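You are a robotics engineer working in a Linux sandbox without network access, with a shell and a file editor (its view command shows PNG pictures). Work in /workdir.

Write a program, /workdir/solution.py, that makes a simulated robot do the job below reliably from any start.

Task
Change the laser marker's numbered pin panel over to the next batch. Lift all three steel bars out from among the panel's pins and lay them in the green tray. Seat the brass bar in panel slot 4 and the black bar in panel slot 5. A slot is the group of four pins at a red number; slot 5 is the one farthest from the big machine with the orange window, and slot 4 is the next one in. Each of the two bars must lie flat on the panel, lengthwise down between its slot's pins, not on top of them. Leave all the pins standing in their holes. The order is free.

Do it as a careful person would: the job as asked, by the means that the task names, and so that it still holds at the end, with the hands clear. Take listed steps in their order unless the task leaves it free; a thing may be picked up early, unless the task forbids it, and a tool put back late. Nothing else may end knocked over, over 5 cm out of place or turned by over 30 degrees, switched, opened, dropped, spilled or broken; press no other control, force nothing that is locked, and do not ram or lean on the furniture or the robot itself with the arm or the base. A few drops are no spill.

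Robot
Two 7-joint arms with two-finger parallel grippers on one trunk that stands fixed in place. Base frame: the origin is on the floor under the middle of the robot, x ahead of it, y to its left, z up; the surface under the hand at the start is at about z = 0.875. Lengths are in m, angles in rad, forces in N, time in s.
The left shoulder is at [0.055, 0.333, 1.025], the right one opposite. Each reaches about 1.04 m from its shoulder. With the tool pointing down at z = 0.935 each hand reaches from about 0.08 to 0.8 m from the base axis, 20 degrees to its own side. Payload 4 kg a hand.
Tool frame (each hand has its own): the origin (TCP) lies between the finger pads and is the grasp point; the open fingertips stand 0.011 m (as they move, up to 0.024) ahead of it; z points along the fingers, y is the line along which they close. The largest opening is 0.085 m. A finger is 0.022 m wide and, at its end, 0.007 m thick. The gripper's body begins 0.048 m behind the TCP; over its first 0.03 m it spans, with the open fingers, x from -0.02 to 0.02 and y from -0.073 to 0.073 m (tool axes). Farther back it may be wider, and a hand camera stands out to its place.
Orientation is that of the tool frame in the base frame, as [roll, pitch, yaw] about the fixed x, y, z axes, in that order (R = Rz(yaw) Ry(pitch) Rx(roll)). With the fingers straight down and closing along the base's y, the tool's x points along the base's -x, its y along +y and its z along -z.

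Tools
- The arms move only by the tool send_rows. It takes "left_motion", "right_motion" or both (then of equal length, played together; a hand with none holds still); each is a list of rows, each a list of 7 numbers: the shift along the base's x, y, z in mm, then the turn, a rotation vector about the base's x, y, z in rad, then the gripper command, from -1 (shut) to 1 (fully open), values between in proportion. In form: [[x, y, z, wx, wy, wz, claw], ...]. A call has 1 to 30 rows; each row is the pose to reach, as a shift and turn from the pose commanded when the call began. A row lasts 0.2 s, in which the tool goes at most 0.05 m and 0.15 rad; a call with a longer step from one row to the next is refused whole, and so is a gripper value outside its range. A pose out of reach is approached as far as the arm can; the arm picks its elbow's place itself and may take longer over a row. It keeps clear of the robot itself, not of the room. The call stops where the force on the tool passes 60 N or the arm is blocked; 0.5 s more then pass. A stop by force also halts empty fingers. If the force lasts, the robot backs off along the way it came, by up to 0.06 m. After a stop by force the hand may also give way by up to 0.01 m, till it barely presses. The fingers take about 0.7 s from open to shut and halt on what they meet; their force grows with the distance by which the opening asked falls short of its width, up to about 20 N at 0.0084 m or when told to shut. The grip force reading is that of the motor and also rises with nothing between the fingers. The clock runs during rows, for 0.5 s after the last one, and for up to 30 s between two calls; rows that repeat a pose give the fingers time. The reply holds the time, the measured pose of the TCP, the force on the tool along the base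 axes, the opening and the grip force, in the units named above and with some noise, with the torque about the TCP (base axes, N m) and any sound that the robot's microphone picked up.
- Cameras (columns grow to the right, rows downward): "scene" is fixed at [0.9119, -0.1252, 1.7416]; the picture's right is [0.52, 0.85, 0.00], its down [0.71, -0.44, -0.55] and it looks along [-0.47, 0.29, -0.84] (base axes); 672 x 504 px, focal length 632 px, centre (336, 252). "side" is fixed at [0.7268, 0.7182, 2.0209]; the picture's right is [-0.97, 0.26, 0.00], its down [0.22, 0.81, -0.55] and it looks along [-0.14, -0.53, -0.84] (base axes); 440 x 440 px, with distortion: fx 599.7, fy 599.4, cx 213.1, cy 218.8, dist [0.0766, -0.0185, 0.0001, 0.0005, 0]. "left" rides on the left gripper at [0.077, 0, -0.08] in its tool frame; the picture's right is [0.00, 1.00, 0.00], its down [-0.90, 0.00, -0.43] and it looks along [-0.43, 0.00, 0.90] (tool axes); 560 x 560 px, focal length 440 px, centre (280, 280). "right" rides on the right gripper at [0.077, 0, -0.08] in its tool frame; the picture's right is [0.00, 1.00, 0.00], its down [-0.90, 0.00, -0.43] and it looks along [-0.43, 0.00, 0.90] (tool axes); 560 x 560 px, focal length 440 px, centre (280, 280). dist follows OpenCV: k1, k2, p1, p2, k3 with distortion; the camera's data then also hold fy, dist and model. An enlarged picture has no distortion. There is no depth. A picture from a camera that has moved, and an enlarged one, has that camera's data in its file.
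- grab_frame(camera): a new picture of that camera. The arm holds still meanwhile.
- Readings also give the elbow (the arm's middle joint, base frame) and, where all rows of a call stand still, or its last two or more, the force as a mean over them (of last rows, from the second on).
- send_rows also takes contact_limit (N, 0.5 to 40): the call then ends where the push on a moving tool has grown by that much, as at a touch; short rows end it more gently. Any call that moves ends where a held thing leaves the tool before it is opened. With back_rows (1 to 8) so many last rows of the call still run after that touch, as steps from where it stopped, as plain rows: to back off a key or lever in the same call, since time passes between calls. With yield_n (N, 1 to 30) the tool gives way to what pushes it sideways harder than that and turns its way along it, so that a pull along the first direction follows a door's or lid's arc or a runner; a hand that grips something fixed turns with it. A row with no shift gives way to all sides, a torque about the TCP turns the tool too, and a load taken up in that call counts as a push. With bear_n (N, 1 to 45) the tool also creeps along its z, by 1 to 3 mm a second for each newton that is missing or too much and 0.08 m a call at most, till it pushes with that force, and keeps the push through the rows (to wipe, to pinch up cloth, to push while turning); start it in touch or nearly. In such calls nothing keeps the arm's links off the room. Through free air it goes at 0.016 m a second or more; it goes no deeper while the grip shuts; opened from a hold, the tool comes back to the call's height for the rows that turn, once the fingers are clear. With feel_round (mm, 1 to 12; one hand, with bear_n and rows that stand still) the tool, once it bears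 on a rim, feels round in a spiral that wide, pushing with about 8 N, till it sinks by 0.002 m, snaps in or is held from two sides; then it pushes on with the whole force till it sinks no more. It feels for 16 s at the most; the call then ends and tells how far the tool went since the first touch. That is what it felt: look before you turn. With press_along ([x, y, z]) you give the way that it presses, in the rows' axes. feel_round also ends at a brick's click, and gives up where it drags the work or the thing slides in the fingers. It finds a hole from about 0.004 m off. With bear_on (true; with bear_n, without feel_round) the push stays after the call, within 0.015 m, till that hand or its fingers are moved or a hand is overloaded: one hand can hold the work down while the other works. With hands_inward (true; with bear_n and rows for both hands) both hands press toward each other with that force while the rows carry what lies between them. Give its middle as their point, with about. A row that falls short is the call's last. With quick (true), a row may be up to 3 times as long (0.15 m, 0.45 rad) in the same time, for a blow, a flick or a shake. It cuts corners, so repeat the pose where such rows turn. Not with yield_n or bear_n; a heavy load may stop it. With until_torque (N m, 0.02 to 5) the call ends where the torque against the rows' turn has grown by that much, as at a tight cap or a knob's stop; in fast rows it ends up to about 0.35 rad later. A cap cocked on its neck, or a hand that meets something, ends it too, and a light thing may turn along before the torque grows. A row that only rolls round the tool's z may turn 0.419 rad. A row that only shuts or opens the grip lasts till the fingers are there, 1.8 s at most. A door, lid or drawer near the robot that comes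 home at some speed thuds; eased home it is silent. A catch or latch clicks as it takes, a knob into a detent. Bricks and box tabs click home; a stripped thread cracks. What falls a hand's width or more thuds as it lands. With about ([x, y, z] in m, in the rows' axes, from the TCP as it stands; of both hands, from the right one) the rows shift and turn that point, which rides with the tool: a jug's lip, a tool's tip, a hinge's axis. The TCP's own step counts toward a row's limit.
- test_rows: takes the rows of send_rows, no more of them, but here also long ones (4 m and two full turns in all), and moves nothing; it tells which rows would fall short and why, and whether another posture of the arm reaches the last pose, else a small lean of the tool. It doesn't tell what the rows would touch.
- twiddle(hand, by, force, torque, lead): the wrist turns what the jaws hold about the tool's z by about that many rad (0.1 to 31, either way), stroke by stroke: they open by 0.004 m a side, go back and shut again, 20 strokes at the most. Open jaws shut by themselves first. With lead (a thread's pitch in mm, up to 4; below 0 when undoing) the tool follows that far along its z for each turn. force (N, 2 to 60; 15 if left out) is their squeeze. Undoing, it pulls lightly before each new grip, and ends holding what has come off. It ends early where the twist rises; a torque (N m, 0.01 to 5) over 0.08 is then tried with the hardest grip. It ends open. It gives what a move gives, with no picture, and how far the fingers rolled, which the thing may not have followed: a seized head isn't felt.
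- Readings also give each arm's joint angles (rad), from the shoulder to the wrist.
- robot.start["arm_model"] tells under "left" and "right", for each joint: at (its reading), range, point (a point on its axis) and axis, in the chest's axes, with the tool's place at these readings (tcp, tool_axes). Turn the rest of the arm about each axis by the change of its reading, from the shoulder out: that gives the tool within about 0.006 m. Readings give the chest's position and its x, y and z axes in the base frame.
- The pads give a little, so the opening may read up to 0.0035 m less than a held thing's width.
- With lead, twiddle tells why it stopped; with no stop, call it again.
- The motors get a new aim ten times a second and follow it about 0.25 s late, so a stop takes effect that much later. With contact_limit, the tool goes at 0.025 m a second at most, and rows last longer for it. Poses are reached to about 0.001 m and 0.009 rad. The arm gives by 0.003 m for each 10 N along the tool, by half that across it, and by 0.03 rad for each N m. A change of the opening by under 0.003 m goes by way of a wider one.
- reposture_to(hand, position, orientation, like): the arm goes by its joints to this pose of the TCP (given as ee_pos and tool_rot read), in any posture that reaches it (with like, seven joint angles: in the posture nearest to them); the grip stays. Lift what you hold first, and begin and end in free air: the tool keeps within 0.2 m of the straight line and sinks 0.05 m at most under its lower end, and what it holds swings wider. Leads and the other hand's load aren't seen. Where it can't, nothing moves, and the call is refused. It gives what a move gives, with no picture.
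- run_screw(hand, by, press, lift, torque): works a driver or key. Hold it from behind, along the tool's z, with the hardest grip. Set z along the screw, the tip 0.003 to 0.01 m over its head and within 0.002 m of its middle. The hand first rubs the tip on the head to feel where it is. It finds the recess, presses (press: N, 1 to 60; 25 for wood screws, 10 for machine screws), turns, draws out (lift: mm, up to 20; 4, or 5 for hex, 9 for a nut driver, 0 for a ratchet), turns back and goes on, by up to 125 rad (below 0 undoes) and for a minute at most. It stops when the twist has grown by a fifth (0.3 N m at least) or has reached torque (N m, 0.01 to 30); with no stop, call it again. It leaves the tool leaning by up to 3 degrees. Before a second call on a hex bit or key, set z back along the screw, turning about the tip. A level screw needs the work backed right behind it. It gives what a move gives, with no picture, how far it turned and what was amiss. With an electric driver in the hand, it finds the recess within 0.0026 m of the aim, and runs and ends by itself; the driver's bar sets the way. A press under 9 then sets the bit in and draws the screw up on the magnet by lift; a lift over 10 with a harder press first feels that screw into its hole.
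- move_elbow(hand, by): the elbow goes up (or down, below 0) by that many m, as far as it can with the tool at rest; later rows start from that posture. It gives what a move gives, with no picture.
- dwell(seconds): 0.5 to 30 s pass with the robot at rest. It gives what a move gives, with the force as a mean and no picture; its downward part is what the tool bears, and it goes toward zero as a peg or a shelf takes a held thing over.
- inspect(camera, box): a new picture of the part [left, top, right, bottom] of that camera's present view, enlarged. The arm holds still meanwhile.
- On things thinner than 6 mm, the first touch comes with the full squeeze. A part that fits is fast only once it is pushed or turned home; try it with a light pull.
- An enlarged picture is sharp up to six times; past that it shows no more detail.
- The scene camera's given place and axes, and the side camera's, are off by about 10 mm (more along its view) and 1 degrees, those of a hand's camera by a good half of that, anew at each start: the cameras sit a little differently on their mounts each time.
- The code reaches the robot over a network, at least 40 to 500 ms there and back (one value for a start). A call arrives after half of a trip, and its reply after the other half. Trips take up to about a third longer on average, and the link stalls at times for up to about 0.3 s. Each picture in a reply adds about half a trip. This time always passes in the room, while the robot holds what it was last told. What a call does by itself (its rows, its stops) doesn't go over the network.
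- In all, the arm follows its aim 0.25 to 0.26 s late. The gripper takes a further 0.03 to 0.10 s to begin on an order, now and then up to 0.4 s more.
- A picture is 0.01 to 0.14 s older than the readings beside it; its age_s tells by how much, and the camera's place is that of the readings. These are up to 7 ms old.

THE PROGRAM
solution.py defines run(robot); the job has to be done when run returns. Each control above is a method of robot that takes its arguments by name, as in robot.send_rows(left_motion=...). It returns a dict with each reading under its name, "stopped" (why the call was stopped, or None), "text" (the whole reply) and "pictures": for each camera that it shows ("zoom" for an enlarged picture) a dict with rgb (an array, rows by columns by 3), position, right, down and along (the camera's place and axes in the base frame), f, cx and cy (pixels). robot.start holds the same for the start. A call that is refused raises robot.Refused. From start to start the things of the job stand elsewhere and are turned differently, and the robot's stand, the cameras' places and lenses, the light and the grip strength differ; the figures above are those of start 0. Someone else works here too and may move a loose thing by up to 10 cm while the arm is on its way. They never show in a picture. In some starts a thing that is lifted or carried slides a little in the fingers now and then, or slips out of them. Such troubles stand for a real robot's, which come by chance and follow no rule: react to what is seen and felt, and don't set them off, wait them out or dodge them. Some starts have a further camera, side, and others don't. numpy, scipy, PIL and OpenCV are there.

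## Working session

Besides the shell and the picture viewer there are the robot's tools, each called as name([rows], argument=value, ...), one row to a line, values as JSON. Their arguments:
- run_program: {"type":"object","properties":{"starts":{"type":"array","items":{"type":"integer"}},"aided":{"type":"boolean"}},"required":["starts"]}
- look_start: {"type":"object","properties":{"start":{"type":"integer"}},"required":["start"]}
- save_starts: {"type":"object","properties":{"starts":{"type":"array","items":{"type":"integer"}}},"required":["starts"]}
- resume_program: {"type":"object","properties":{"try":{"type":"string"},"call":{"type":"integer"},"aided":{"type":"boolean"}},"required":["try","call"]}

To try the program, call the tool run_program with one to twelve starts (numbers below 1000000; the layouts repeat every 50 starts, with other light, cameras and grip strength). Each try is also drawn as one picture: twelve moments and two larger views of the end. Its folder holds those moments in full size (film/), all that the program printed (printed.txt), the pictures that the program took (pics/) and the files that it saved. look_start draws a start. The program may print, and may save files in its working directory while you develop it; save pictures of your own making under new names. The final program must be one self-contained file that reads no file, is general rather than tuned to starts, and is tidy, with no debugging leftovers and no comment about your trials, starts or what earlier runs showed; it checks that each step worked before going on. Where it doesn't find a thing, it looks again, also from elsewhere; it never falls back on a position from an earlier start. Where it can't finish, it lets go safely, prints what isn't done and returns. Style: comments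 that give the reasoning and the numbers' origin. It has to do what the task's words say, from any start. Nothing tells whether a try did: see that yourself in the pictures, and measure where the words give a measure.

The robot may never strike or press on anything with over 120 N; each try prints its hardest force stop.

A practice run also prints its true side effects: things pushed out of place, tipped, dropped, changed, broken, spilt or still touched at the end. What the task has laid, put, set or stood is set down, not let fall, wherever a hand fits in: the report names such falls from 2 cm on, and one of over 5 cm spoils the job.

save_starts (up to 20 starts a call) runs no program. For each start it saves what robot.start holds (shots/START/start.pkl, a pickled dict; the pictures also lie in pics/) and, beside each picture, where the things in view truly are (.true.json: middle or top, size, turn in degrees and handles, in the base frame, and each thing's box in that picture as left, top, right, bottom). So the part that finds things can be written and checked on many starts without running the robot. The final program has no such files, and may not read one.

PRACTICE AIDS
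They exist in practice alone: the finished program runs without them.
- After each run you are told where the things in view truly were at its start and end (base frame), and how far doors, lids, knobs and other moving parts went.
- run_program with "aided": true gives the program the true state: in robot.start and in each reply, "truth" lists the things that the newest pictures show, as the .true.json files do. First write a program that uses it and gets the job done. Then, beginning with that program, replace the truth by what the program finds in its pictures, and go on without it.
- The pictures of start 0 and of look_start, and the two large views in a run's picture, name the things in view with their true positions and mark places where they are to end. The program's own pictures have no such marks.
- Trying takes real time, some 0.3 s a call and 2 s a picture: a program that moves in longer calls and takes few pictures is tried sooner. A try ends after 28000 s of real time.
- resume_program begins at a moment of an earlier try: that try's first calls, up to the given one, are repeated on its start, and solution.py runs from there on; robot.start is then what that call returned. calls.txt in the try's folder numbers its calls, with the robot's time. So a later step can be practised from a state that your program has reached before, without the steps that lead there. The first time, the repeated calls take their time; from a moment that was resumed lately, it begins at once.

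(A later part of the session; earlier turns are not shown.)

```bash
cd /workdir && cat src/70_job.py dev/wrap.py build.sh
```

```text
# ---------------------------------------------------------------- the job

# Places for the camera in the panel's frame, with the hand's turn against the panel and its
# lean in degrees. Different turns and leans tell the camera's mount from the panel's place,
# and two far-apart views from one direction fix the panel's heading.
CALIBRATION_VIEWS = [((-0.17, -0.07, 0.21), 35, 50), ((-0.19, 0.09, 0.21), -45, 50),
                     ((-0.09, 0.0, 0.16), 0, 15), ((-0.13, -0.10, 0.19), 0, 46),
                     ((-0.13, 0.10, 0.19), 0, 46)]
# Steel stands out best from straight above, where it mirrors no lamp. The first views of
# each list cover the slots and the table; the others are for what these don't show.
PANEL_VIEWS = [((0.0, -0.036, 0.21), 0, 42), ((0.0, 0.107, 0.21), 0, 42),
               ((-0.16, 0.0, 0.30), 0, 42), ((-0.07, 0.09, 0.21), 0, 38),
               ((-0.07, -0.09, 0.21), 0, 38), ((0.0, 0.036, 0.18), 0, 44),
               ((0.0, -0.11, 0.18), 0, 44)]
TABLE_VIEWS = [((-0.29, 0.0, 0.29), 0, 25), ((-0.44, 0.0, 0.29), 0, 25),
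               ((-0.23, 0.10, 0.18), 0, 25), ((-0.23, -0.10, 0.18), 0, 25),
               ((-0.40, -0.10, 0.18), 0, 25), ((-0.40, 0.10, 0.18), 20, 25),
               ((-0.31, 0.0, 0.18), 45, 25)]


class Job:
    """The right arm does all the work: only it reaches both the steel bars and slot 5."""

    def __init__(self, robot):
        self.robot = robot
        self.arm = Arm(robot, "right")
        self.mount = np.zeros(6)
        self.station = None
        self.held = None            # the bar in the fingers and its grip
        self.easy_posture = None
        self.tried = []             # the poses at which a bar could not be taken
        self.empty_pin_holes = 0

    # ---- getting about

    def park_left_arm(self):
        """Swing the idle hand out to the side, high above the bench's things."""
        left, shoulder, side = Arm(self.robot, "left"), SHOULDER * [1, -1, 1], 55 * DEG
        swing = side - np.arctan2(*(left.pose.point - shoulder)[1::-1])
        left.move(Pose(shoulder + 0.32 * ahead(side) + 0.2 * UP, left.pose.heading + swing, 0.0))

    def raised(self, pose):
        return pose.at(max(pose.point[2], self.station.panel.origin[2] + TRAVEL))

    def travel(self, goal):
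        """Up to where nothing is in the way, across, and after a halt down to the goal."""
        self.arm.move(self.raised(self.arm.pose), self.raised(goal))
        if goal.point[2] < self.arm.pose.point[2] - 0.003:
            self.arm.move(goal, step=0.02)

    # ---- looking

    def picture(self):
        picture = self.robot.grab_frame(camera="right")["pictures"]["right"]
        return View(picture, self.arm.opening, self.mount)

    def look(self, place, turn, lean):
        panel = self.station.panel
        pose = camera_pose(panel.to_base(place), panel.heading + turn * DEG, lean * DEG)
        self.travel(within_reach(self.raised(pose)))
        return self.picture()

    def find_panel(self):
        """Look round from high up until the whole panel is in view, then close in on it."""
        for heading, distance in itertools.product((38, 55, 20, 72, 0, -25), (0.56, 0.46)):
            place = at_height(SHOULDER + distance * ahead(heading * DEG), TABLE_Z + 0.5)
            self.arm.move(within_reach(camera_pose(place, heading * DEG, 45 * DEG)))
            view = self.picture()
            match = match_panel(view, TABLE_Z + PANEL_HEIGHT)
            if match:
                break
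        else:
            raise Setback("the panel was not found")
        rough, sightings = match[0], [(view, *match[1:])]
        self.station = Station(rough)
        for viewpoint in CALIBRATION_VIEWS:
            view = self.look(*viewpoint)
            match = match_panel(view, rough.origin[2], rough)
            if match:
                sightings.append((view, *match[1:]))
        mount, panel, error = calibrate(sightings, rough)
        # A good fit leaves about 0.1 px.
        if len(sightings) < len(CALIBRATION_VIEWS) or error > 0.5:
            self.station = None
            raise Setback("the pictures of the panel disagree")
        self.mount, self.station = mount, Station(panel)

    def survey(self):
        """Find the tray and the bars anew, from more places while any is missing."""
        station, seen, table_views = self.station, [], []
        holes = np.zeros(len(PINS), bool)
        if not self.held:
            self.arm.set_opening(WIDEST)
        for stage in (slice(0, 2), slice(2, None)):
            for viewpoint in PANEL_VIEWS[stage]:
                view = self.look(*viewpoint)
                seen += find_bars(view, station.panel, PANEL_AREA)
                holes |= empty_holes(view, station.panel.to_base(PINS))
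            for viewpoint in TABLE_VIEWS[stage]:
                table_views.append(self.look(*viewpoint))
                self.easy_posture = self.easy_posture or (self.arm.pose, self.arm.joints)
                seen += find_bars(table_views[-1], station.table.moved(0.002 * UP), FREE_TABLE)
            station.tray = find_tray(table_views, station.table)
            station.bars = likeliest(seen)
            if station.tray and len(station.bars) + bool(self.held) >= sum(COUNTS.values()):
                break
        self.empty_pin_holes = int(holes.sum())
        station.bars = [bar._replace(frame=bar.frame.moved(0.003 * UP))
                        if station.in_tray(bar.frame) else bar for bar in station.bars]

    def tray_has_moved(self, view):
        station = self.station
        frames = [bar.frame for bar in station.bars]
        if self.held:
            frames.append(self.held[1].frame(self.arm.pose))
        for frame in frames:
            view.hide(frame.to_base(box_corners((-0.04, 0.04, -0.011, 0.011, -0.004, 0.013))))
        return station.tray is not None and tray_has_moved(view, station.table, station.tray)

    # ---- taking a bar

    def choose_grip(self, bar):
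        """The best grip that the arm can really take, and that hasn't failed on this bar."""
        def has_failed(plan):
            pose = plan[0].pose(bar.frame)
            return sum(level_distance(pose.point, other.point) < 0.005
                       and abs(pose.heading - other.heading) < 10 * DEG for other in self.tried) > 1

        plans = (plan for plan in self.station.plans(bar) if not has_failed(plan))
        for grip, place in itertools.islice(plans, 12):
            start, end = grip.pose(bar.frame), grip.pose(place)
            if self.arm.can_reach(self.raised(self.arm.pose), self.raised(start), start,
                                  self.raised(start), self.raised(end), end):
                return grip
        return None

    def pick(self, bar, grip):
        """Take the bar and draw it straight up. Returns whether it lies flat in the grip."""
        arm = self.arm
        arm.set_opening(grip.opening)
        self.travel(grip.pose(bar.frame).shifted(HOVER * UP))
        self.tried.append(grip.pose(bar.frame))
        # Things may have been moved since they were last seen, so look once more.
        view = self.picture()
        frame = measure_bar(view, bar.frame)
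        if frame is None or self.tray_has_moved(view):
            raise Setback("the bar or the tray is no longer where it was")
        # The bars are thin: only fingers that have touched the floor hold all of their height.
        pose = grip.pose(frame)
        growth = (tip_reach(grip.width) - tip_reach(grip.opening)) * np.cos(grip.lean)
        if arm.lower(pose.shifted(-growth * UP)) > 0.004:
            raise Setback("a finger came down on something")
        if growth > 0.001:
            arm.move(pose.at(arm.pose.point[2] + growth))
        arm.set_opening(0.0)
        flat = abs(arm.opening - grip.width) < 0.002
        if not flat and abs(arm.opening - BAR_THICKNESS) > 0.002:
            arm.set_opening(grip.opening)
            raise Setback("the fingers did not shut on the bar alone")
        self.tried.pop()
        self.station.forget(bar)
        self.held = bar, grip
        arm.move(arm.pose.shifted(0.015 * UP), step=0.003)
        return flat

    # ---- setting it down

    def check_grip(self):
        if self.arm.opening < BAR_THICKNESS / 2:
            raise Setback("the bar slipped out of the fingers")

    def let_go(self):
        """Open the fingers on a bar that rests, and note where that is."""
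        self.check_grip()
        bar, grip = self.held
        self.arm.set_opening(min(grip.opening, grip.width + 0.011))
        self.held = None
        bar = bar._replace(frame=grip.frame(self.arm.pose))
        self.station.bars.append(bar)
        return bar

    def set_down(self, places):
        """Set the held bar down at the best of the places, and return it."""
        for _ in range(3):
            bar, grip = self.held
            poses = (grip.pose(place) for place in itertools.islice(places(bar, grip), 12))
            pose = next((pose for pose in poses if self.arm.can_reach(
                self.raised(self.arm.pose), self.raised(pose), pose)), None)
            if pose is None:
                raise Setback("there is no room for the bar")
            self.travel(pose.shifted(HOVER * UP))
            self.check_grip()
            # A bar that has slid in the fingers touches up to 6 mm early; a rim does so by more.
            if not self.tray_has_moved(self.picture()) and self.arm.lower(pose) < 0.007:
                return self.let_go()
            self.survey()
        raise Setback("the bar could not be set down")

    def confirm(self, bar, goal, tolerance):
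        """Draw the fingers out and count the bar as laid if it is seen to lie at its goal."""
        self.arm.move(self.arm.pose.shifted(HOVER * UP), step=0.005)
        frame = measure_bar(self.picture(), goal)
        if frame is None or not frame.lines_up(goal, *tolerance):
            raise Setback(f"the {bar.kind} bar did not stay where it was set down")
        self.station.laid.append(frame)

    def lay_in_tray(self):
        bar = self.set_down(self.station.goal_places)
        self.confirm(bar, bar.frame, (0.007, 6 * DEG))

    def set_aside(self, tip_over=False):
        """Put the held bar on the table, to be gripped afresh. One that stands on its narrow
        side is pushed over near its top, upwards as well, since that edge rises as it tips."""
        self.set_down(self.station.spare_places)
        here = self.arm.pose
        if tip_over:
            sideways = ahead(here.heading + np.pi / 2)
            self.arm.move(here.shifted(0.008 * UP), here.shifted(0.008 * (UP + sideways)),
                          here.shifted(0.013 * UP + 0.019 * sideways), step=0.003)

    def aim_at_slot(self):
        """The slot's frame and the pose that seats the held bar in it. One picture shows
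        the bar and the holes before the slot, so errors of camera and arm drop out."""
        bar, grip = self.held
        panel, slot = self.station.panel, SLOTS[GOAL_SLOTS[bar.kind]]
        for back in (0.15, 0.16, 0.14):
            self.travel(Pose(panel.to_base([-back, 0.7 * slot[1], TRAVEL]), panel.heading, grip.lean))
            self.check_grip()
            view, expected = self.picture(), grip.frame(self.arm.pose)
            match, held = match_panel(view, panel.origin[2], panel), measure_bar(view, expected, False)
            if match and held:
                goal = match[0].moved(slot, -grip.turn)
                return goal, grip.pose(goal.moved(-expected.to_local(held.origin)))
        raise Setback("the bar and its slot could not be seen together")

    def seat(self):
        """Lower the held bar between its pins. The arm strays by about as much as the pins
        allow, so it may land on one, 9 mm up; then it tries again, a little to the side."""
        arm = self.arm
        goal, pose = self.aim_at_slot()
        sideways, correction = ahead(pose.heading + np.pi / 2), 0.0
        self.travel(pose.shifted(0.020 * UP))
        for search in (0, 0, 0, 0.0008, -0.0008, 0.0016, -0.0016):
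            aim = pose.shifted((search + correction) * sideways)
            height = arm.lower(aim)
            self.check_grip()
            if 0.002 < height < 0.007:
                # It may only rub a pin: from the middle it goes on down.
                height = arm.lower(aim)
            if height < 0.007:
                self.confirm(self.let_go(), goal, (0.003, 3 * DEG))
                return
            correction = 0.5 * (aim.point - arm.pose.point) @ sideways
            arm.move(arm.pose.shifted(0.004 * UP))
        raise Setback("the bar did not go down between the pins")

    # ---- the whole

    def move_next_bar(self):
        for bar in self.station.pending():
            grip = self.choose_grip(bar)
            if grip:
                break
        else:
            raise Setback("no grip was found for the bars that are left")
        flat = self.pick(bar, grip)
        if not flat or next(self.station.goal_places(bar, grip), None) is None:
            self.set_aside(tip_over=not flat)
            self.survey()
        elif bar.kind == "steel":
            self.lay_in_tray()
        else:
            self.seat()

    def recover(self):
        """After a setback: put down what is still held, and unwind the arm."""
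        if self.held and self.arm.opening < BAR_THICKNESS / 2:
            self.held = None
            self.arm.set_opening(GRIPS[0].opening)
        if self.held:
            self.set_aside()
        self.arm.move(self.raised(self.arm.pose), step=0.01)
        if self.easy_posture:
            pose, joints = self.easy_posture
            self.travel(pose)
            if np.abs(np.subtract(self.arm.joints, joints)).max() > 1.0:
                self.arm.reposture(pose, joints)

    def work(self):
        """Go on until a fresh survey finds nothing more to do."""
        for attempt in range(16):
            try:
                if attempt == 0:
                    self.park_left_arm()
                if self.station is None:
                    self.find_panel()
                else:
                    self.recover()
                for _ in range(4):
                    self.survey()
                    if not self.station.pending():
                        return
                    for _ in range(12):
                        if self.station.pending():
                            self.move_next_bar()
            except (Setback, self.robot.Refused) as setback:
                print(f"Setback: {setback}")

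    def leave(self):
        """Let go of anything still held, where it rests, and lift the hand clear."""
        if self.station is None:
            return
        try:
            if self.held:
                self.arm.lower(self.arm.pose.at(self.station.table.origin[2]))
                self.let_go()
            self.arm.move(self.arm.pose.at(self.station.panel.origin[2] + 0.15), step=0.02)
        except (Setback, self.robot.Refused) as setback:
            print(f"The hand could not be lifted clear: {setback}")

    def undone(self):
        if self.station is None:
            return ["the panel was not found, and nothing was moved"]
        done = [bar.kind for bar in self.station.bars if self.station.is_done(bar)]
        left = [f"the {kind} bar is not seated in slot {slot}"
                for kind, slot in GOAL_SLOTS.items() if kind not in done]
        if done.count("steel") < COUNTS["steel"]:
            left.append(f"only {done.count('steel')} of the steel bars lie in the tray")
        if self.empty_pin_holes:
            left.append(f"{self.empty_pin_holes} of the pins are out of their holes")
        return left


def run(robot):
    job = Job(robot)
    job.work()
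    job.leave()
    undone = job.undone()
    print("Not done: " + "; ".join(undone) + "." if undone else "The panel is changed over.")


# ---- development wrapper (not part of the final program)
import pickle as _pickle
_run = run


class _Spy:
    def __init__(s, robot):
        s._r = robot; s.log = []; s.last = robot.start; s.truth = robot.start.get('truth'); s.lines = []; s.n = 0
        s.start = robot.start; s.Refused = robot.Refused

    def __getattr__(s, name):
        f = getattr(s._r, name)

        def call(**k):
            r = f(**k); s.n += 1
            if 'right_ee_pos' in r: s.last = r
            s.truth = r.get('truth', s.truth)
            for p in r.get('pictures', {}).values():
                s.log.append(dict(pic=p, truth=s.truth, opening=s.last['right_opening'], n=s.n, time=s.last['time'],
                                  tcp=s.last['right_ee_pos'], rot=s.last['right_tool_rot']))
            l = s.last
            if name in ('grab_frame', 'inspect'):
                s.lines.append(f"{s.n} pic {len(s.log) - 1}")
            elif name == 'test_rows':
                s.lines.append(f"{s.n} test " + r['text'][:400].replace('\n', ' '))
            else:
                R = Rotation.from_euler('xyz', l['right_tool_rot']).as_matrix(); p = l['right_ee_pos'] + R @ CORNER
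                h = np.arctan2(R[1, 1], R[0, 1]) + np.pi / 2
                s.lines.append(f"{s.n} {l['time']:.1f} {name[:4]}{len(k.get('right_motion', []))} {np.round(p, 4).tolist()} h{wrap(h) / DEG:.1f} l{np.arccos(-R[2, 2]) / DEG:.1f} op{l['right_opening']} g{l['right_gripper_force']} F{l['right_wrist_force']} j{np.round(l['right_joint angles'], 1).tolist()} "
                               + (l['stopped'] or '')[:110] + ' '.join(q + str(v)[:150] for q, v in l.items() if 'reach' in q or 'hear' in q))
            return r
        return call


def note(*a):
    SPY.lines.append('# ' + ' '.join(str(x) for x in a))


def _fmt(v):
    if isinstance(v, Frame): return f"F({np.round(v.origin, 4).tolist()},{v.heading / DEG:.1f})"
    if isinstance(v, Bar): return f"{v.kind}{_fmt(v.frame)}r{v.rating:.2f}"
    if isinstance(v, Grip): return f"G(t{v.turn / DEG:.0f} a{v.along} l{v.lean / DEG:.0f} o{v.opening})"
    if isinstance(v, Pose): return f"P({np.round(v.point, 4).tolist()},{v.heading / DEG:.1f},{v.lean / DEG:.0f})"
    if isinstance(v, View): return 'V'
    if isinstance(v, float): return f"{v:.4f}"
    if isinstance(v, (list, tuple)): return '[' + ' '.join(_fmt(x) for x in v) + ']'
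    if isinstance(v, np.ndarray): return str(np.round(v, 4).tolist()) if v.size < 7 else f"arr{v.shape}"
    return str(v)[:40]


def _trace(owner, name, after=None):
    f = owner[name] if isinstance(owner, dict) else getattr(owner, name)

    def g(*a, **k):
        try:
            r = f(*a, **k)
        except Exception as e:
            note(name, 'RAISED', repr(e)[:120]); raise
        note(name, _fmt(a if isinstance(owner, dict) else a[1:]) if after is None else after(a[0]), '->', _fmt(r))
        return r
    if isinstance(owner, dict): owner[name] = g
    else: setattr(owner, name, g)


for _n in ('choose_grip', 'pick', 'let_go', 'aim_at_slot', 'tray_has_moved', 'confirm', 'set_aside'): _trace(Job, _n)
_trace(Job, 'survey', lambda j: 'tray ' + _fmt(j.station.tray) + _fmt(j.station.bars) + f' pending {len(j.station.pending())}')
_trace(Job, 'find_panel', lambda j: (_pickle.dump((j.mount, j.station.panel.origin, j.station.panel.heading), open('cal.pkl', 'wb')), _fmt([j.mount, j.station.panel]))[1])
_trace(Arm, 'lower')
_trace(globals(), 'measure_bar')


def run(robot):
    global SPY
    SPY = _Spy(robot)
    try:
        _run(SPY)
    finally:
        open('trace.txt', 'w').write('\n'.join(SPY.lines) + '\n')
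        _pickle.dump(SPY.log, open('log.pkl', 'wb'))
#!/bin/bash
# build.sh [dev]: join the parts; with dev, append the logging wrapper
cd /workdir; cat src/[0-9]*.py > lib.py
if [ "$1" = lib ]; then exit; fi
cp lib.py solution.py
if [ -n "$1" ]; then cat dev/wrap.py >> solution.py; fi
if [ -n "$2" ]; then cat $2 >> solution.py; fi
```

run_program(starts=[0,1,4])

```text
start 0: the program ran to its end; ended at 320 s after 137 calls; force stops 0; side effects: none; picture: runs/008_start0/film.png
truly, at the start (base frame, m): steel bar middle [0.69, 0.215, 0.965], turned 135.0 degrees; done tray top [0.359, -0.011, 0.879], turned -97.0 degrees; brass bar middle [0.474, 0.049, 0.878], turned 135.0 degrees; panel slot 4 top [0.687, 0.212, 0.962], turned 135.0 degrees; black aluminium bar middle [0.544, -0.021, 0.88], turned 135.0 degrees; panel slot 5 top [0.636, 0.262, 0.962], turned 135.0 degrees; steel bar middle [0.737, 0.161, 0.965], turned 135.0 degrees; steel bar middle [0.788, 0.111, 0.965], turned 135.0 degrees; marked-parts tray middle [0.359, -0.011, 0.881], turned -97.0 degrees; locating pin middle [0.61, 0.251, 0.963], turned 135.0 degrees; locating pin middle [0.625, 0.236, 0.963], turned 135.0 degrees; locating pin middle [0.647, 0.288, 0.963], turned 135.0 degrees; locating pin middle [0.662, 0.273, 0.963], turned 135.0 degrees; locating pin middle [0.661, 0.201, 0.963], turned 135.0 degrees; locating pin middle [0.676, 0.186, 0.963], turned 135.0 degrees; locating pin middle [0.698, 0.238, 0.963], turned 135.0 degrees
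truly, at the end (base frame, m): steel bar middle [0.351, -0.053, 0.882], turned -142.0 degrees; done tray top [0.359, -0.011, 0.879], turned -97.0 degrees; brass bar middle [0.686, 0.212, 0.965], turned 135.0 degrees; panel slot 4 top [0.687, 0.212, 0.962], turned 135.0 degrees; black aluminium bar middle [0.637, 0.262, 0.965], turned 135.0 degrees; panel slot 5 top [0.636, 0.262, 0.962], turned 135.0 degrees; steel bar middle [0.357, -0.011, 0.882], turned 53.0 degrees; steel bar middle [0.364, 0.033, 0.882], turned -142.0 degrees; gauge lever middle [0.321, 0.788, 1.07], turned to -0.0 degrees (shut 0.0, open 30.0); marked-parts tray middle [0.359, -0.011, 0.881], turned -97.0 degrees; gauge plunger middle [0.356, 0.752, 1.012], slid to -0.0 (shut 0.0, open 0.014); degreaser spray middle [0.216, 0.81, 1.01], turned -60.0 degrees; thickness gauge middle [0.339, 0.735, 0.98], turned 135.0 degrees; station three button flap middle [0.577, -0.459, 0.893], turned to -0.0 degrees (shut 0.0, open 115.0); station three start button middle [0.583, -0.464, 0.891], slid to -0.0 (shut 0.0, open 0.004); station two button flap middle [0.754, -0.282, 0.893], turned to -0.0 degrees (shut 0.0, open 115.0)
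truly, parts that move: gauge lever turns from 0 (shut) to 30 (open) degrees: -0 at the start, -0 to -0 on the way, -0 at the end; gauge plunger slides from 0 (shut) to 14 (open) mm: -0 at the start, -0 to -0 on the way, -0 at the end; station three button flap turns from 0 (shut) to 115 (open) degrees: -0 at the start, -0 to -0 on the way, -0 at the end; station three start button slides from 0 (shut) to 4 (open) mm: -0 at the start, -0 to -0 on the way, -0 at the end; station two button flap turns from 0 (shut) to 115 (open) degrees: -0 at the start, -0 to -0 on the way, -0 at the end
The panel is changed over.

start 1: the program ran to its end; ended at 226 s after 111 calls; force stops 0; side effects: none; picture: runs/008_start1/film.png
truly, at the start (base frame, m): steel bar middle [0.69, 0.215, 0.965], turned 135.0 degrees; done tray top [0.468, -0.12, 0.881], turned -150.0 degrees; brass bar middle [0.474, 0.049, 0.878], turned 135.0 degrees; panel slot 4 top [0.687, 0.212, 0.962], turned 135.0 degrees; black aluminium bar middle [0.563, -0.014, 0.88], turned 15.0 degrees; panel slot 5 top [0.636, 0.262, 0.962], turned 135.0 degrees; steel bar middle [0.737, 0.161, 0.965], turned 135.0 degrees; steel bar middle [0.788, 0.111, 0.965], turned 135.0 degrees; marked-parts tray middle [0.468, -0.12, 0.883], turned -150.0 degrees; locating pin middle [0.61, 0.251, 0.963], turned 135.0 degrees; locating pin middle [0.625, 0.236, 0.963], turned 135.0 degrees; locating pin middle [0.647, 0.288, 0.963], turned 135.0 degrees; locating pin middle [0.661, 0.201, 0.963], turned 135.0 degrees; locating pin middle [0.662, 0.273, 0.963], turned 135.0 degrees; locating pin middle [0.676, 0.186, 0.963], turned 135.0 degrees; locating pin middle [0.698, 0.238, 0.963],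 turned 135.0 degrees
truly, at the end (base frame, m): steel bar middle [0.519, -0.089, 0.884], turned -165.0 degrees; done tray top [0.468, -0.12, 0.881], turned -150.0 degrees; brass bar middle [0.687, 0.211, 0.965], turned 136.0 degrees; panel slot 4 top [0.687, 0.212, 0.962], turned 135.0 degrees; black aluminium bar middle [0.637, 0.262, 0.965], turned -45.0 degrees; panel slot 5 top [0.636, 0.262, 0.962], turned 135.0 degrees; steel bar middle [0.479, -0.112, 0.884], turned -150.0 degrees; steel bar middle [0.426, -0.142, 0.884], turned -150.0 degrees; marked-parts tray middle [0.468, -0.12, 0.883], turned -150.0 degrees; gauge lever middle [0.321, 0.788, 1.07], turned to -0.0 degrees (shut 0.0, open 30.0); gauge plunger middle [0.356, 0.752, 1.012], slid to -0.0 (shut 0.0, open 0.014); degreaser spray middle [0.216, 0.81, 1.01], turned -60.0 degrees; thickness gauge middle [0.339, 0.735, 0.98], turned 135.0 degrees; station two button flap middle [0.754, -0.282, 0.893], turned to -0.0 degrees (shut 0.0, open 115.0); parts scale middle [0.495, 0.608, 0.884], turned 135.0 degrees; glass cleaner spray middle [0.156, 0.919, 1.01], turned -75.0 degrees
truly, parts that move: gauge lever turns from 0 (shut) to 30 (open) degrees: -0 at the start, -0 to -0 on the way, -0 at the end; gauge plunger slides from 0 (shut) to 14 (open) mm: -0 at the start, -0 to -0 on the way, -0 at the end; station two button flap turns from 0 (shut) to 115 (open) degrees: -0 at the start, -0 to -0 on the way, -0 at the end; station two start button slides from 0 (shut) to 4 (open) mm: -0 at the start, -0 to -0 on the way, -0 at the end
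The panel is changed over.

start 4: the program ran to its end; ended at 232 s after 118 calls; force stops 0; side effects: none; picture: runs/008_start4/film.png
truly, at the start (base frame, m): steel bar middle [0.69, 0.215, 0.965], turned 135.0 degrees; done tray top [0.621, -0.162, 0.88], turned -55.0 degrees; brass bar middle [0.474, 0.049, 0.878], turned 135.0 degrees; panel slot 4 top [0.687, 0.212, 0.962], turned 135.0 degrees; black aluminium bar middle [0.552, -0.007, 0.88], turned -34.0 degrees; panel slot 5 top [0.636, 0.262, 0.962], turned 135.0 degrees; steel bar middle [0.737, 0.161, 0.965], turned 135.0 degrees; steel bar middle [0.788, 0.111, 0.965], turned 135.0 degrees; locating pin middle [0.61, 0.251, 0.963], turned 135.0 degrees; locating pin middle [0.625, 0.236, 0.963], turned 135.0 degrees; locating pin middle [0.647, 0.288, 0.963], turned 135.0 degrees; locating pin middle [0.662, 0.273, 0.963], turned 135.0 degrees; locating pin middle [0.661, 0.201, 0.963], turned 135.0 degrees; locating pin middle [0.676, 0.186, 0.963], turned 135.0 degrees; locating pin middle [0.698, 0.238, 0.963], turned 135.0 degrees; marked-parts tray middle [0.621, -0.162, 0.882], turned -55.0 degrees
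truly, at the end (base frame, m): steel bar middle [0.614, -0.151, 0.883], turned 140.0 degrees; done tray top [0.621, -0.162, 0.88], turned -55.0 degrees; brass bar middle [0.689, 0.212, 0.965], turned 135.0 degrees; panel slot 4 top [0.687, 0.212, 0.962], turned 135.0 degrees; black aluminium bar middle [0.636, 0.262, 0.965], turned -45.0 degrees; panel slot 5 top [0.636, 0.262, 0.962], turned 135.0 degrees; steel bar middle [0.591, -0.113, 0.884], turned 140.0 degrees; steel bar middle [0.649, -0.201, 0.882], turned 139.0 degrees; marked-parts tray middle [0.621, -0.162, 0.882], turned -55.0 degrees; thickness gauge middle [0.339, 0.735, 0.98], turned 135.0 degrees; station three button flap middle [0.577, -0.459, 0.893], turned to -0.0 degrees (shut 0.0, open 115.0); station three start button middle [0.583, -0.464, 0.891], slid to -0.0 (shut 0.0, open 0.004); station two button flap middle [0.754, -0.282, 0.893], turned to -0.0 degrees (shut 0.0, open 115.0); parts scale middle [0.495, 0.608, 0.884], turned 135.0 degrees; station two start button middle [0.759, -0.287, 0.891], slid to -0.0 (shut 0.0, open 0.004)
truly, parts that move: station three button flap turns from 0 (shut) to 115 (open) degrees: -0 at the start, -0 to -0 on the way, -0 at the end; station three start button slides from 0 (shut) to 4 (open) mm: -0 at the start, -0 to -0 on the way, -0 at the end; station two button flap turns from 0 (shut) to 115 (open) degrees: -0 at the start, -0 to -0 on the way, -0 at the end; station two start button slides from 0 (shut) to 4 (open) mm: -0 at the start, -0 to -0 on the way, -0 at the end; station one button flap turns from 0 (shut) to 115 (open) degrees: -0 at the start, -0 to -0 on the way, -0 at the end; station one start button slides from 0 (shut) to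 4 (open) mm: -0 at the start, -0 to -0 on the way, -0 at the end
The panel is changed over.
```

View /workdir/runs/008_start0/film.png

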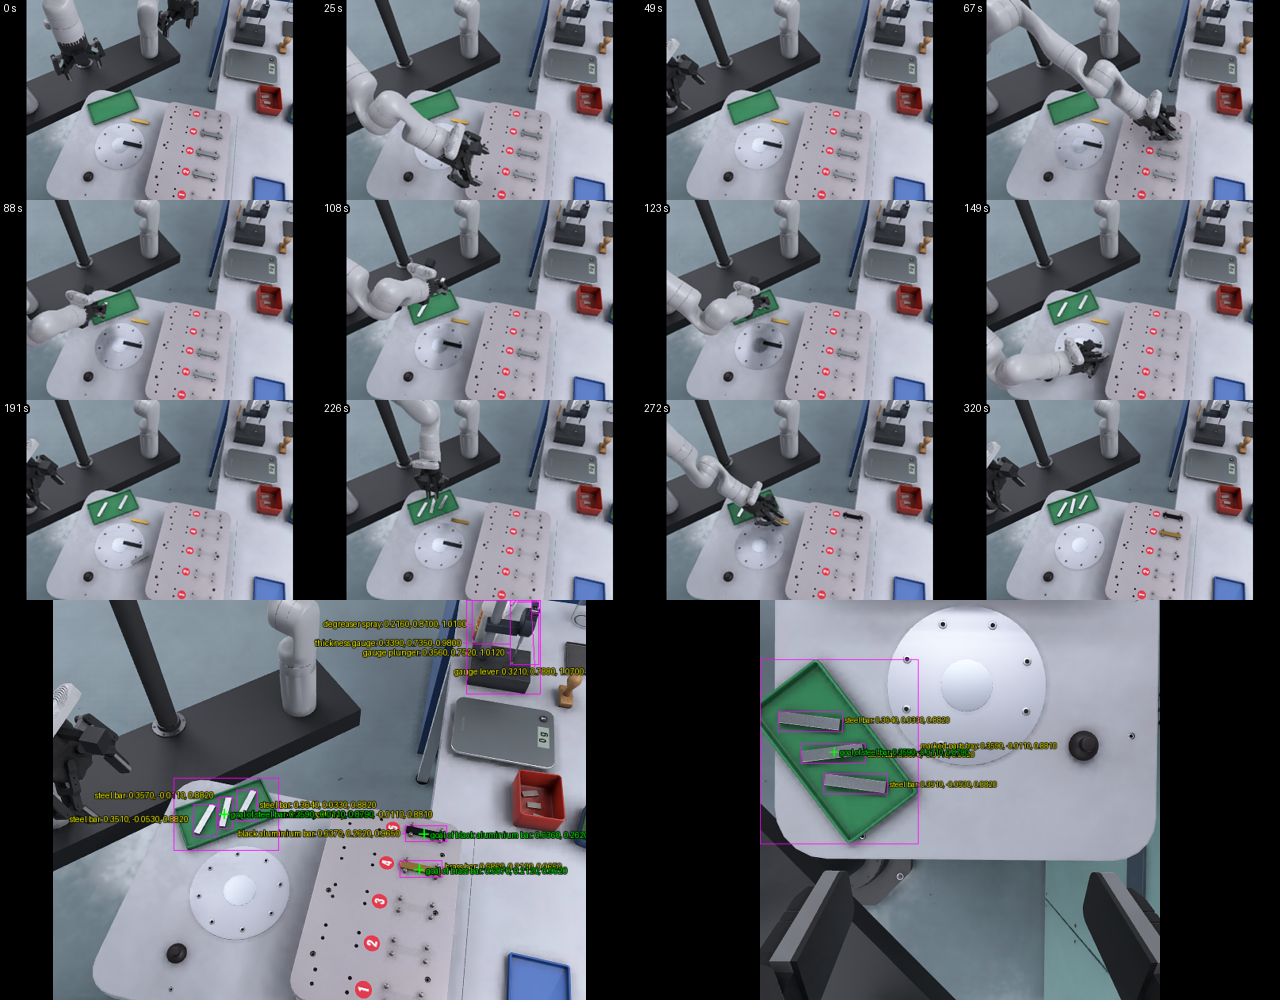

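```bash
cd /workdir && grep '^#' runs/008_start0/trace.txt | cut -c1-330; cat runs/008_start0/printed.txt
```

```text
# find_panel [[-0.0041, -0.0026, 0.0013, 0.0003, 0.0051, -0.0061] F([0.7369, 0.161, 0.9621],45.0)] -> None
# survey tray F([0.3572, -0.0094, 0.8751],82.5)[blackF([0.5446, -0.0214, 0.8771],45.0)r0.71 brassF([0.4724, 0.0465, 0.8771],45.0)r0.63 steelF([0.6895, 0.214, 0.9621],45.0)r0.37 steelF([0.7878, 0.1101, 0.9621],45.0)r0.31 steelF([0.7369, 0.161, 0.9621],45.0)r0.29] pending 5 -> None
# choose_grip [steelF([0.6895, 0.214, 0.9621],45.0)r0.37] -> G(t0 a0 l46 o0.028)
# measure_bar [V F([0.6895, 0.214, 0.9621],45.0)] -> F([0.6892, 0.214, 0.9621],45.0)
# tray_has_moved [V] -> False
# lower [P([0.6893, 0.2141, 0.9617],45.0,46)] -> 0.0001
# pick [steelF([0.6895, 0.214, 0.9621],45.0)r0.37 G(t0 a0 l46 o0.028)] -> True
# tray_has_moved [V] -> False
# lower [P([0.3512, -0.0539, 0.8801],127.5,46)] -> 0.0011
# let_go [] -> steelF([0.3523, -0.0551, 0.8812],127.7)r0.37
# measure_bar [V F([0.3523, -0.0551, 0.8812],127.7)] -> F([0.3501, -0.0539, 0.8812],127.7)
# confirm [steelF([0.3523, -0.0551, 0.8812],127.7)r0.37 F([0.3523, -0.0551, 0.8812],127.7) [0.0070 0.1047]] -> None
# choose_grip [steelF([0.7878, 0.1101, 0.9621],45.0)r0.31] -> G(t0 a0 l46 o0.028)
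# measure_bar [V F([0.7878, 0.1101, 0.9621],45.0)] -> F([0.7873, 0.1099, 0.9621],45.0)
# tray_has_moved [V] -> False
# lower [P([0.7874, 0.11, 0.9617],45.0,46)] -> 0.0003
# pick [steelF([0.7878, 0.1101, 0.9621],45.0)r0.31 G(t0 a0 l46 o0.028)] -> True
# tray_has_moved [V] -> False
# lower [P([0.363, 0.0353, 0.8801],127.5,46)] -> -0.0013
# let_go [] -> steelF([0.3628, 0.0341, 0.8789],127.9)r0.31
# measure_bar [V F([0.3628, 0.0341, 0.8789],127.9)] -> F([0.3631, 0.0334, 0.8789],127.4)
# confirm [steelF([0.3628, 0.0341, 0.8789],127.9)r0.31 F([0.3628, 0.0341, 0.8789],127.9) [0.0070 0.1047]] -> None
# choose_grip [steelF([0.7369, 0.161, 0.9621],45.0)r0.29] -> G(t0 a0 l46 o0.028)
# measure_bar [V F([0.7369, 0.161, 0.9621],45.0)] -> F([0.7367, 0.1605, 0.9621],45.0)
# tray_has_moved [V] -> False
# lower [P([0.7368, 0.1606, 0.9617],45.0,46)] -> 0.0001
# pick [steelF([0.7369, 0.161, 0.9621],45.0)r0.29 G(t0 a0 l46 o0.028)] -> True
# tray_has_moved [V] -> False
# lower [P([0.6047, -0.0248, 0.8761],90.0,46)] -> 0.0004
# let_go [] -> steelF([0.6048, -0.0231, 0.8765],90.1)r0.29
# set_aside [] -> None
# survey tray F([0.3572, -0.0094, 0.8751],82.5)[blackF([0.5424, -0.0236, 0.8771],45.0)r0.66 brassF([0.4717, 0.0472, 0.8771],45.0)r0.65 steelF([0.3628, 0.0344, 0.8801],129.0)r0.54 steelF([0.3494, -0.0539, 0.8801],129.0)r0.45 steelF([0.6054, -0.0214, 0.8771],89.0)r0.24] pending 3 -> None
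# choose_grip [steelF([0.6054, -0.0214, 0.8771],89.0)r0.24] -> G(t0 a-0.024 l25 o0.02)
# measure_bar [V F([0.6054, -0.0214, 0.8771],89.0)] -> F([0.6046, -0.0227, 0.8771],89.0)
# tray_has_moved [V] -> False
# lower [P([0.6041, -0.05, 0.877],89.0,25)] -> -0.0005
# pick [steelF([0.6054, -0.0214, 0.8771],89.0)r0.24 G(t0 a-0.024 l25 o0.02)] -> True
# tray_has_moved [V] -> False
# lower [P([0.3355, 0.0073, 0.8801],-37.5,25)] -> -0.0016
# let_go [] -> steelF([0.3576, -0.0109, 0.8786],-37.7)r0.24
# measure_bar [V F([0.3576, -0.0109, 0.8786],-37.7)] -> F([0.3564, -0.0116, 0.8786],-37.2)
# confirm [steelF([0.3576, -0.0109, 0.8786],-37.7)r0.24 F([0.3576, -0.0109, 0.8786],-37.7) [0.0070 0.1047]] -> None
# choose_grip [blackF([0.5424, -0.0236, 0.8771],45.0)r0.66] -> G(t0 a0 l46 o0.028)
# measure_bar [V F([0.5424, -0.0236, 0.8771],45.0)] -> F([0.543, -0.0209, 0.8771],45.5)
# tray_has_moved [V] -> False
# lower [P([0.5431, -0.0208, 0.8767],45.5,46)] -> -0.0002
# pick [blackF([0.5424, -0.0236, 0.8771],45.0)r0.66 G(t0 a0 l46 o0.028)] -> True
# measure_bar [V F([0.5603, 0.1251, 0.9928],44.9) False] -> F([0.5589, 0.1244, 0.9928],44.9)
# aim_at_slot [] -> [F([0.6359, 0.2621, 0.9621],45.0) P([0.6374, 0.2629, 0.9621],45.0,46)]
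# lower [P([0.6374, 0.2629, 0.9621],45.0,46)] -> 0.0001
# let_go [] -> blackF([0.6369, 0.262, 0.962],44.9)r0.66
# measure_bar [V F([0.6359, 0.2621, 0.9621],45.0)] -> F([0.6355, 0.2614, 0.9621],45.0)
# confirm [blackF([0.6369, 0.262, 0.962],44.9)r0.66 F([0.6359, 0.2621, 0.9621],45.0) [0.0030 0.0524]] -> None
# choose_grip [brassF([0.4717, 0.0472, 0.8771],45.0)r0.65] -> G(t0 a0 l46 o0.028)
# measure_bar [V F([0.4717, 0.0472, 0.8771],45.0)] -> F([0.473, 0.0491, 0.8771],45.0)
# tray_has_moved [V] -> False
# lower [P([0.4731, 0.0492, 0.8767],45.0,46)] -> -0.0025
# pick [brassF([0.4717, 0.0472, 0.8771],45.0)r0.65 G(t0 a0 l46 o0.028)] -> True
# measure_bar [V F([0.5962, 0.0907, 0.9909],45.0) False] -> F([0.5958, 0.0904, 0.9909],45.0)
# aim_at_slot [] -> [F([0.6865, 0.2115, 0.9621],45.0) P([0.687, 0.212, 0.9621],45.0,46)]
# lower [P([0.687, 0.212, 0.9621],45.0,46)] -> 0.0000
# let_go [] -> brassF([0.6861, 0.2107, 0.9622],45.0)r0.65
# measure_bar [V F([0.6865, 0.2115, 0.9621],45.0)] -> F([0.686, 0.211, 0.9621],45.0)
# confirm [brassF([0.6861, 0.2107, 0.9622],45.0)r0.65 F([0.6865, 0.2115, 0.9621],45.0) [0.0030 0.0524]] -> None
# survey tray F([0.3572, -0.0094, 0.8751],82.5)[steelF([0.3614, 0.033, 0.8801],129.0)r0.57 blackF([0.6358, 0.2607, 0.9621],45.0)r0.57 brassF([0.6853, 0.2112, 0.9621],45.0)r0.49 steelF([0.3565, -0.0101, 0.8801],141.0)r0.48 steelF([0.3501, -0.0532, 0.8801],129.0)r0.47] pending 0 -> None
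The panel is changed over.
```

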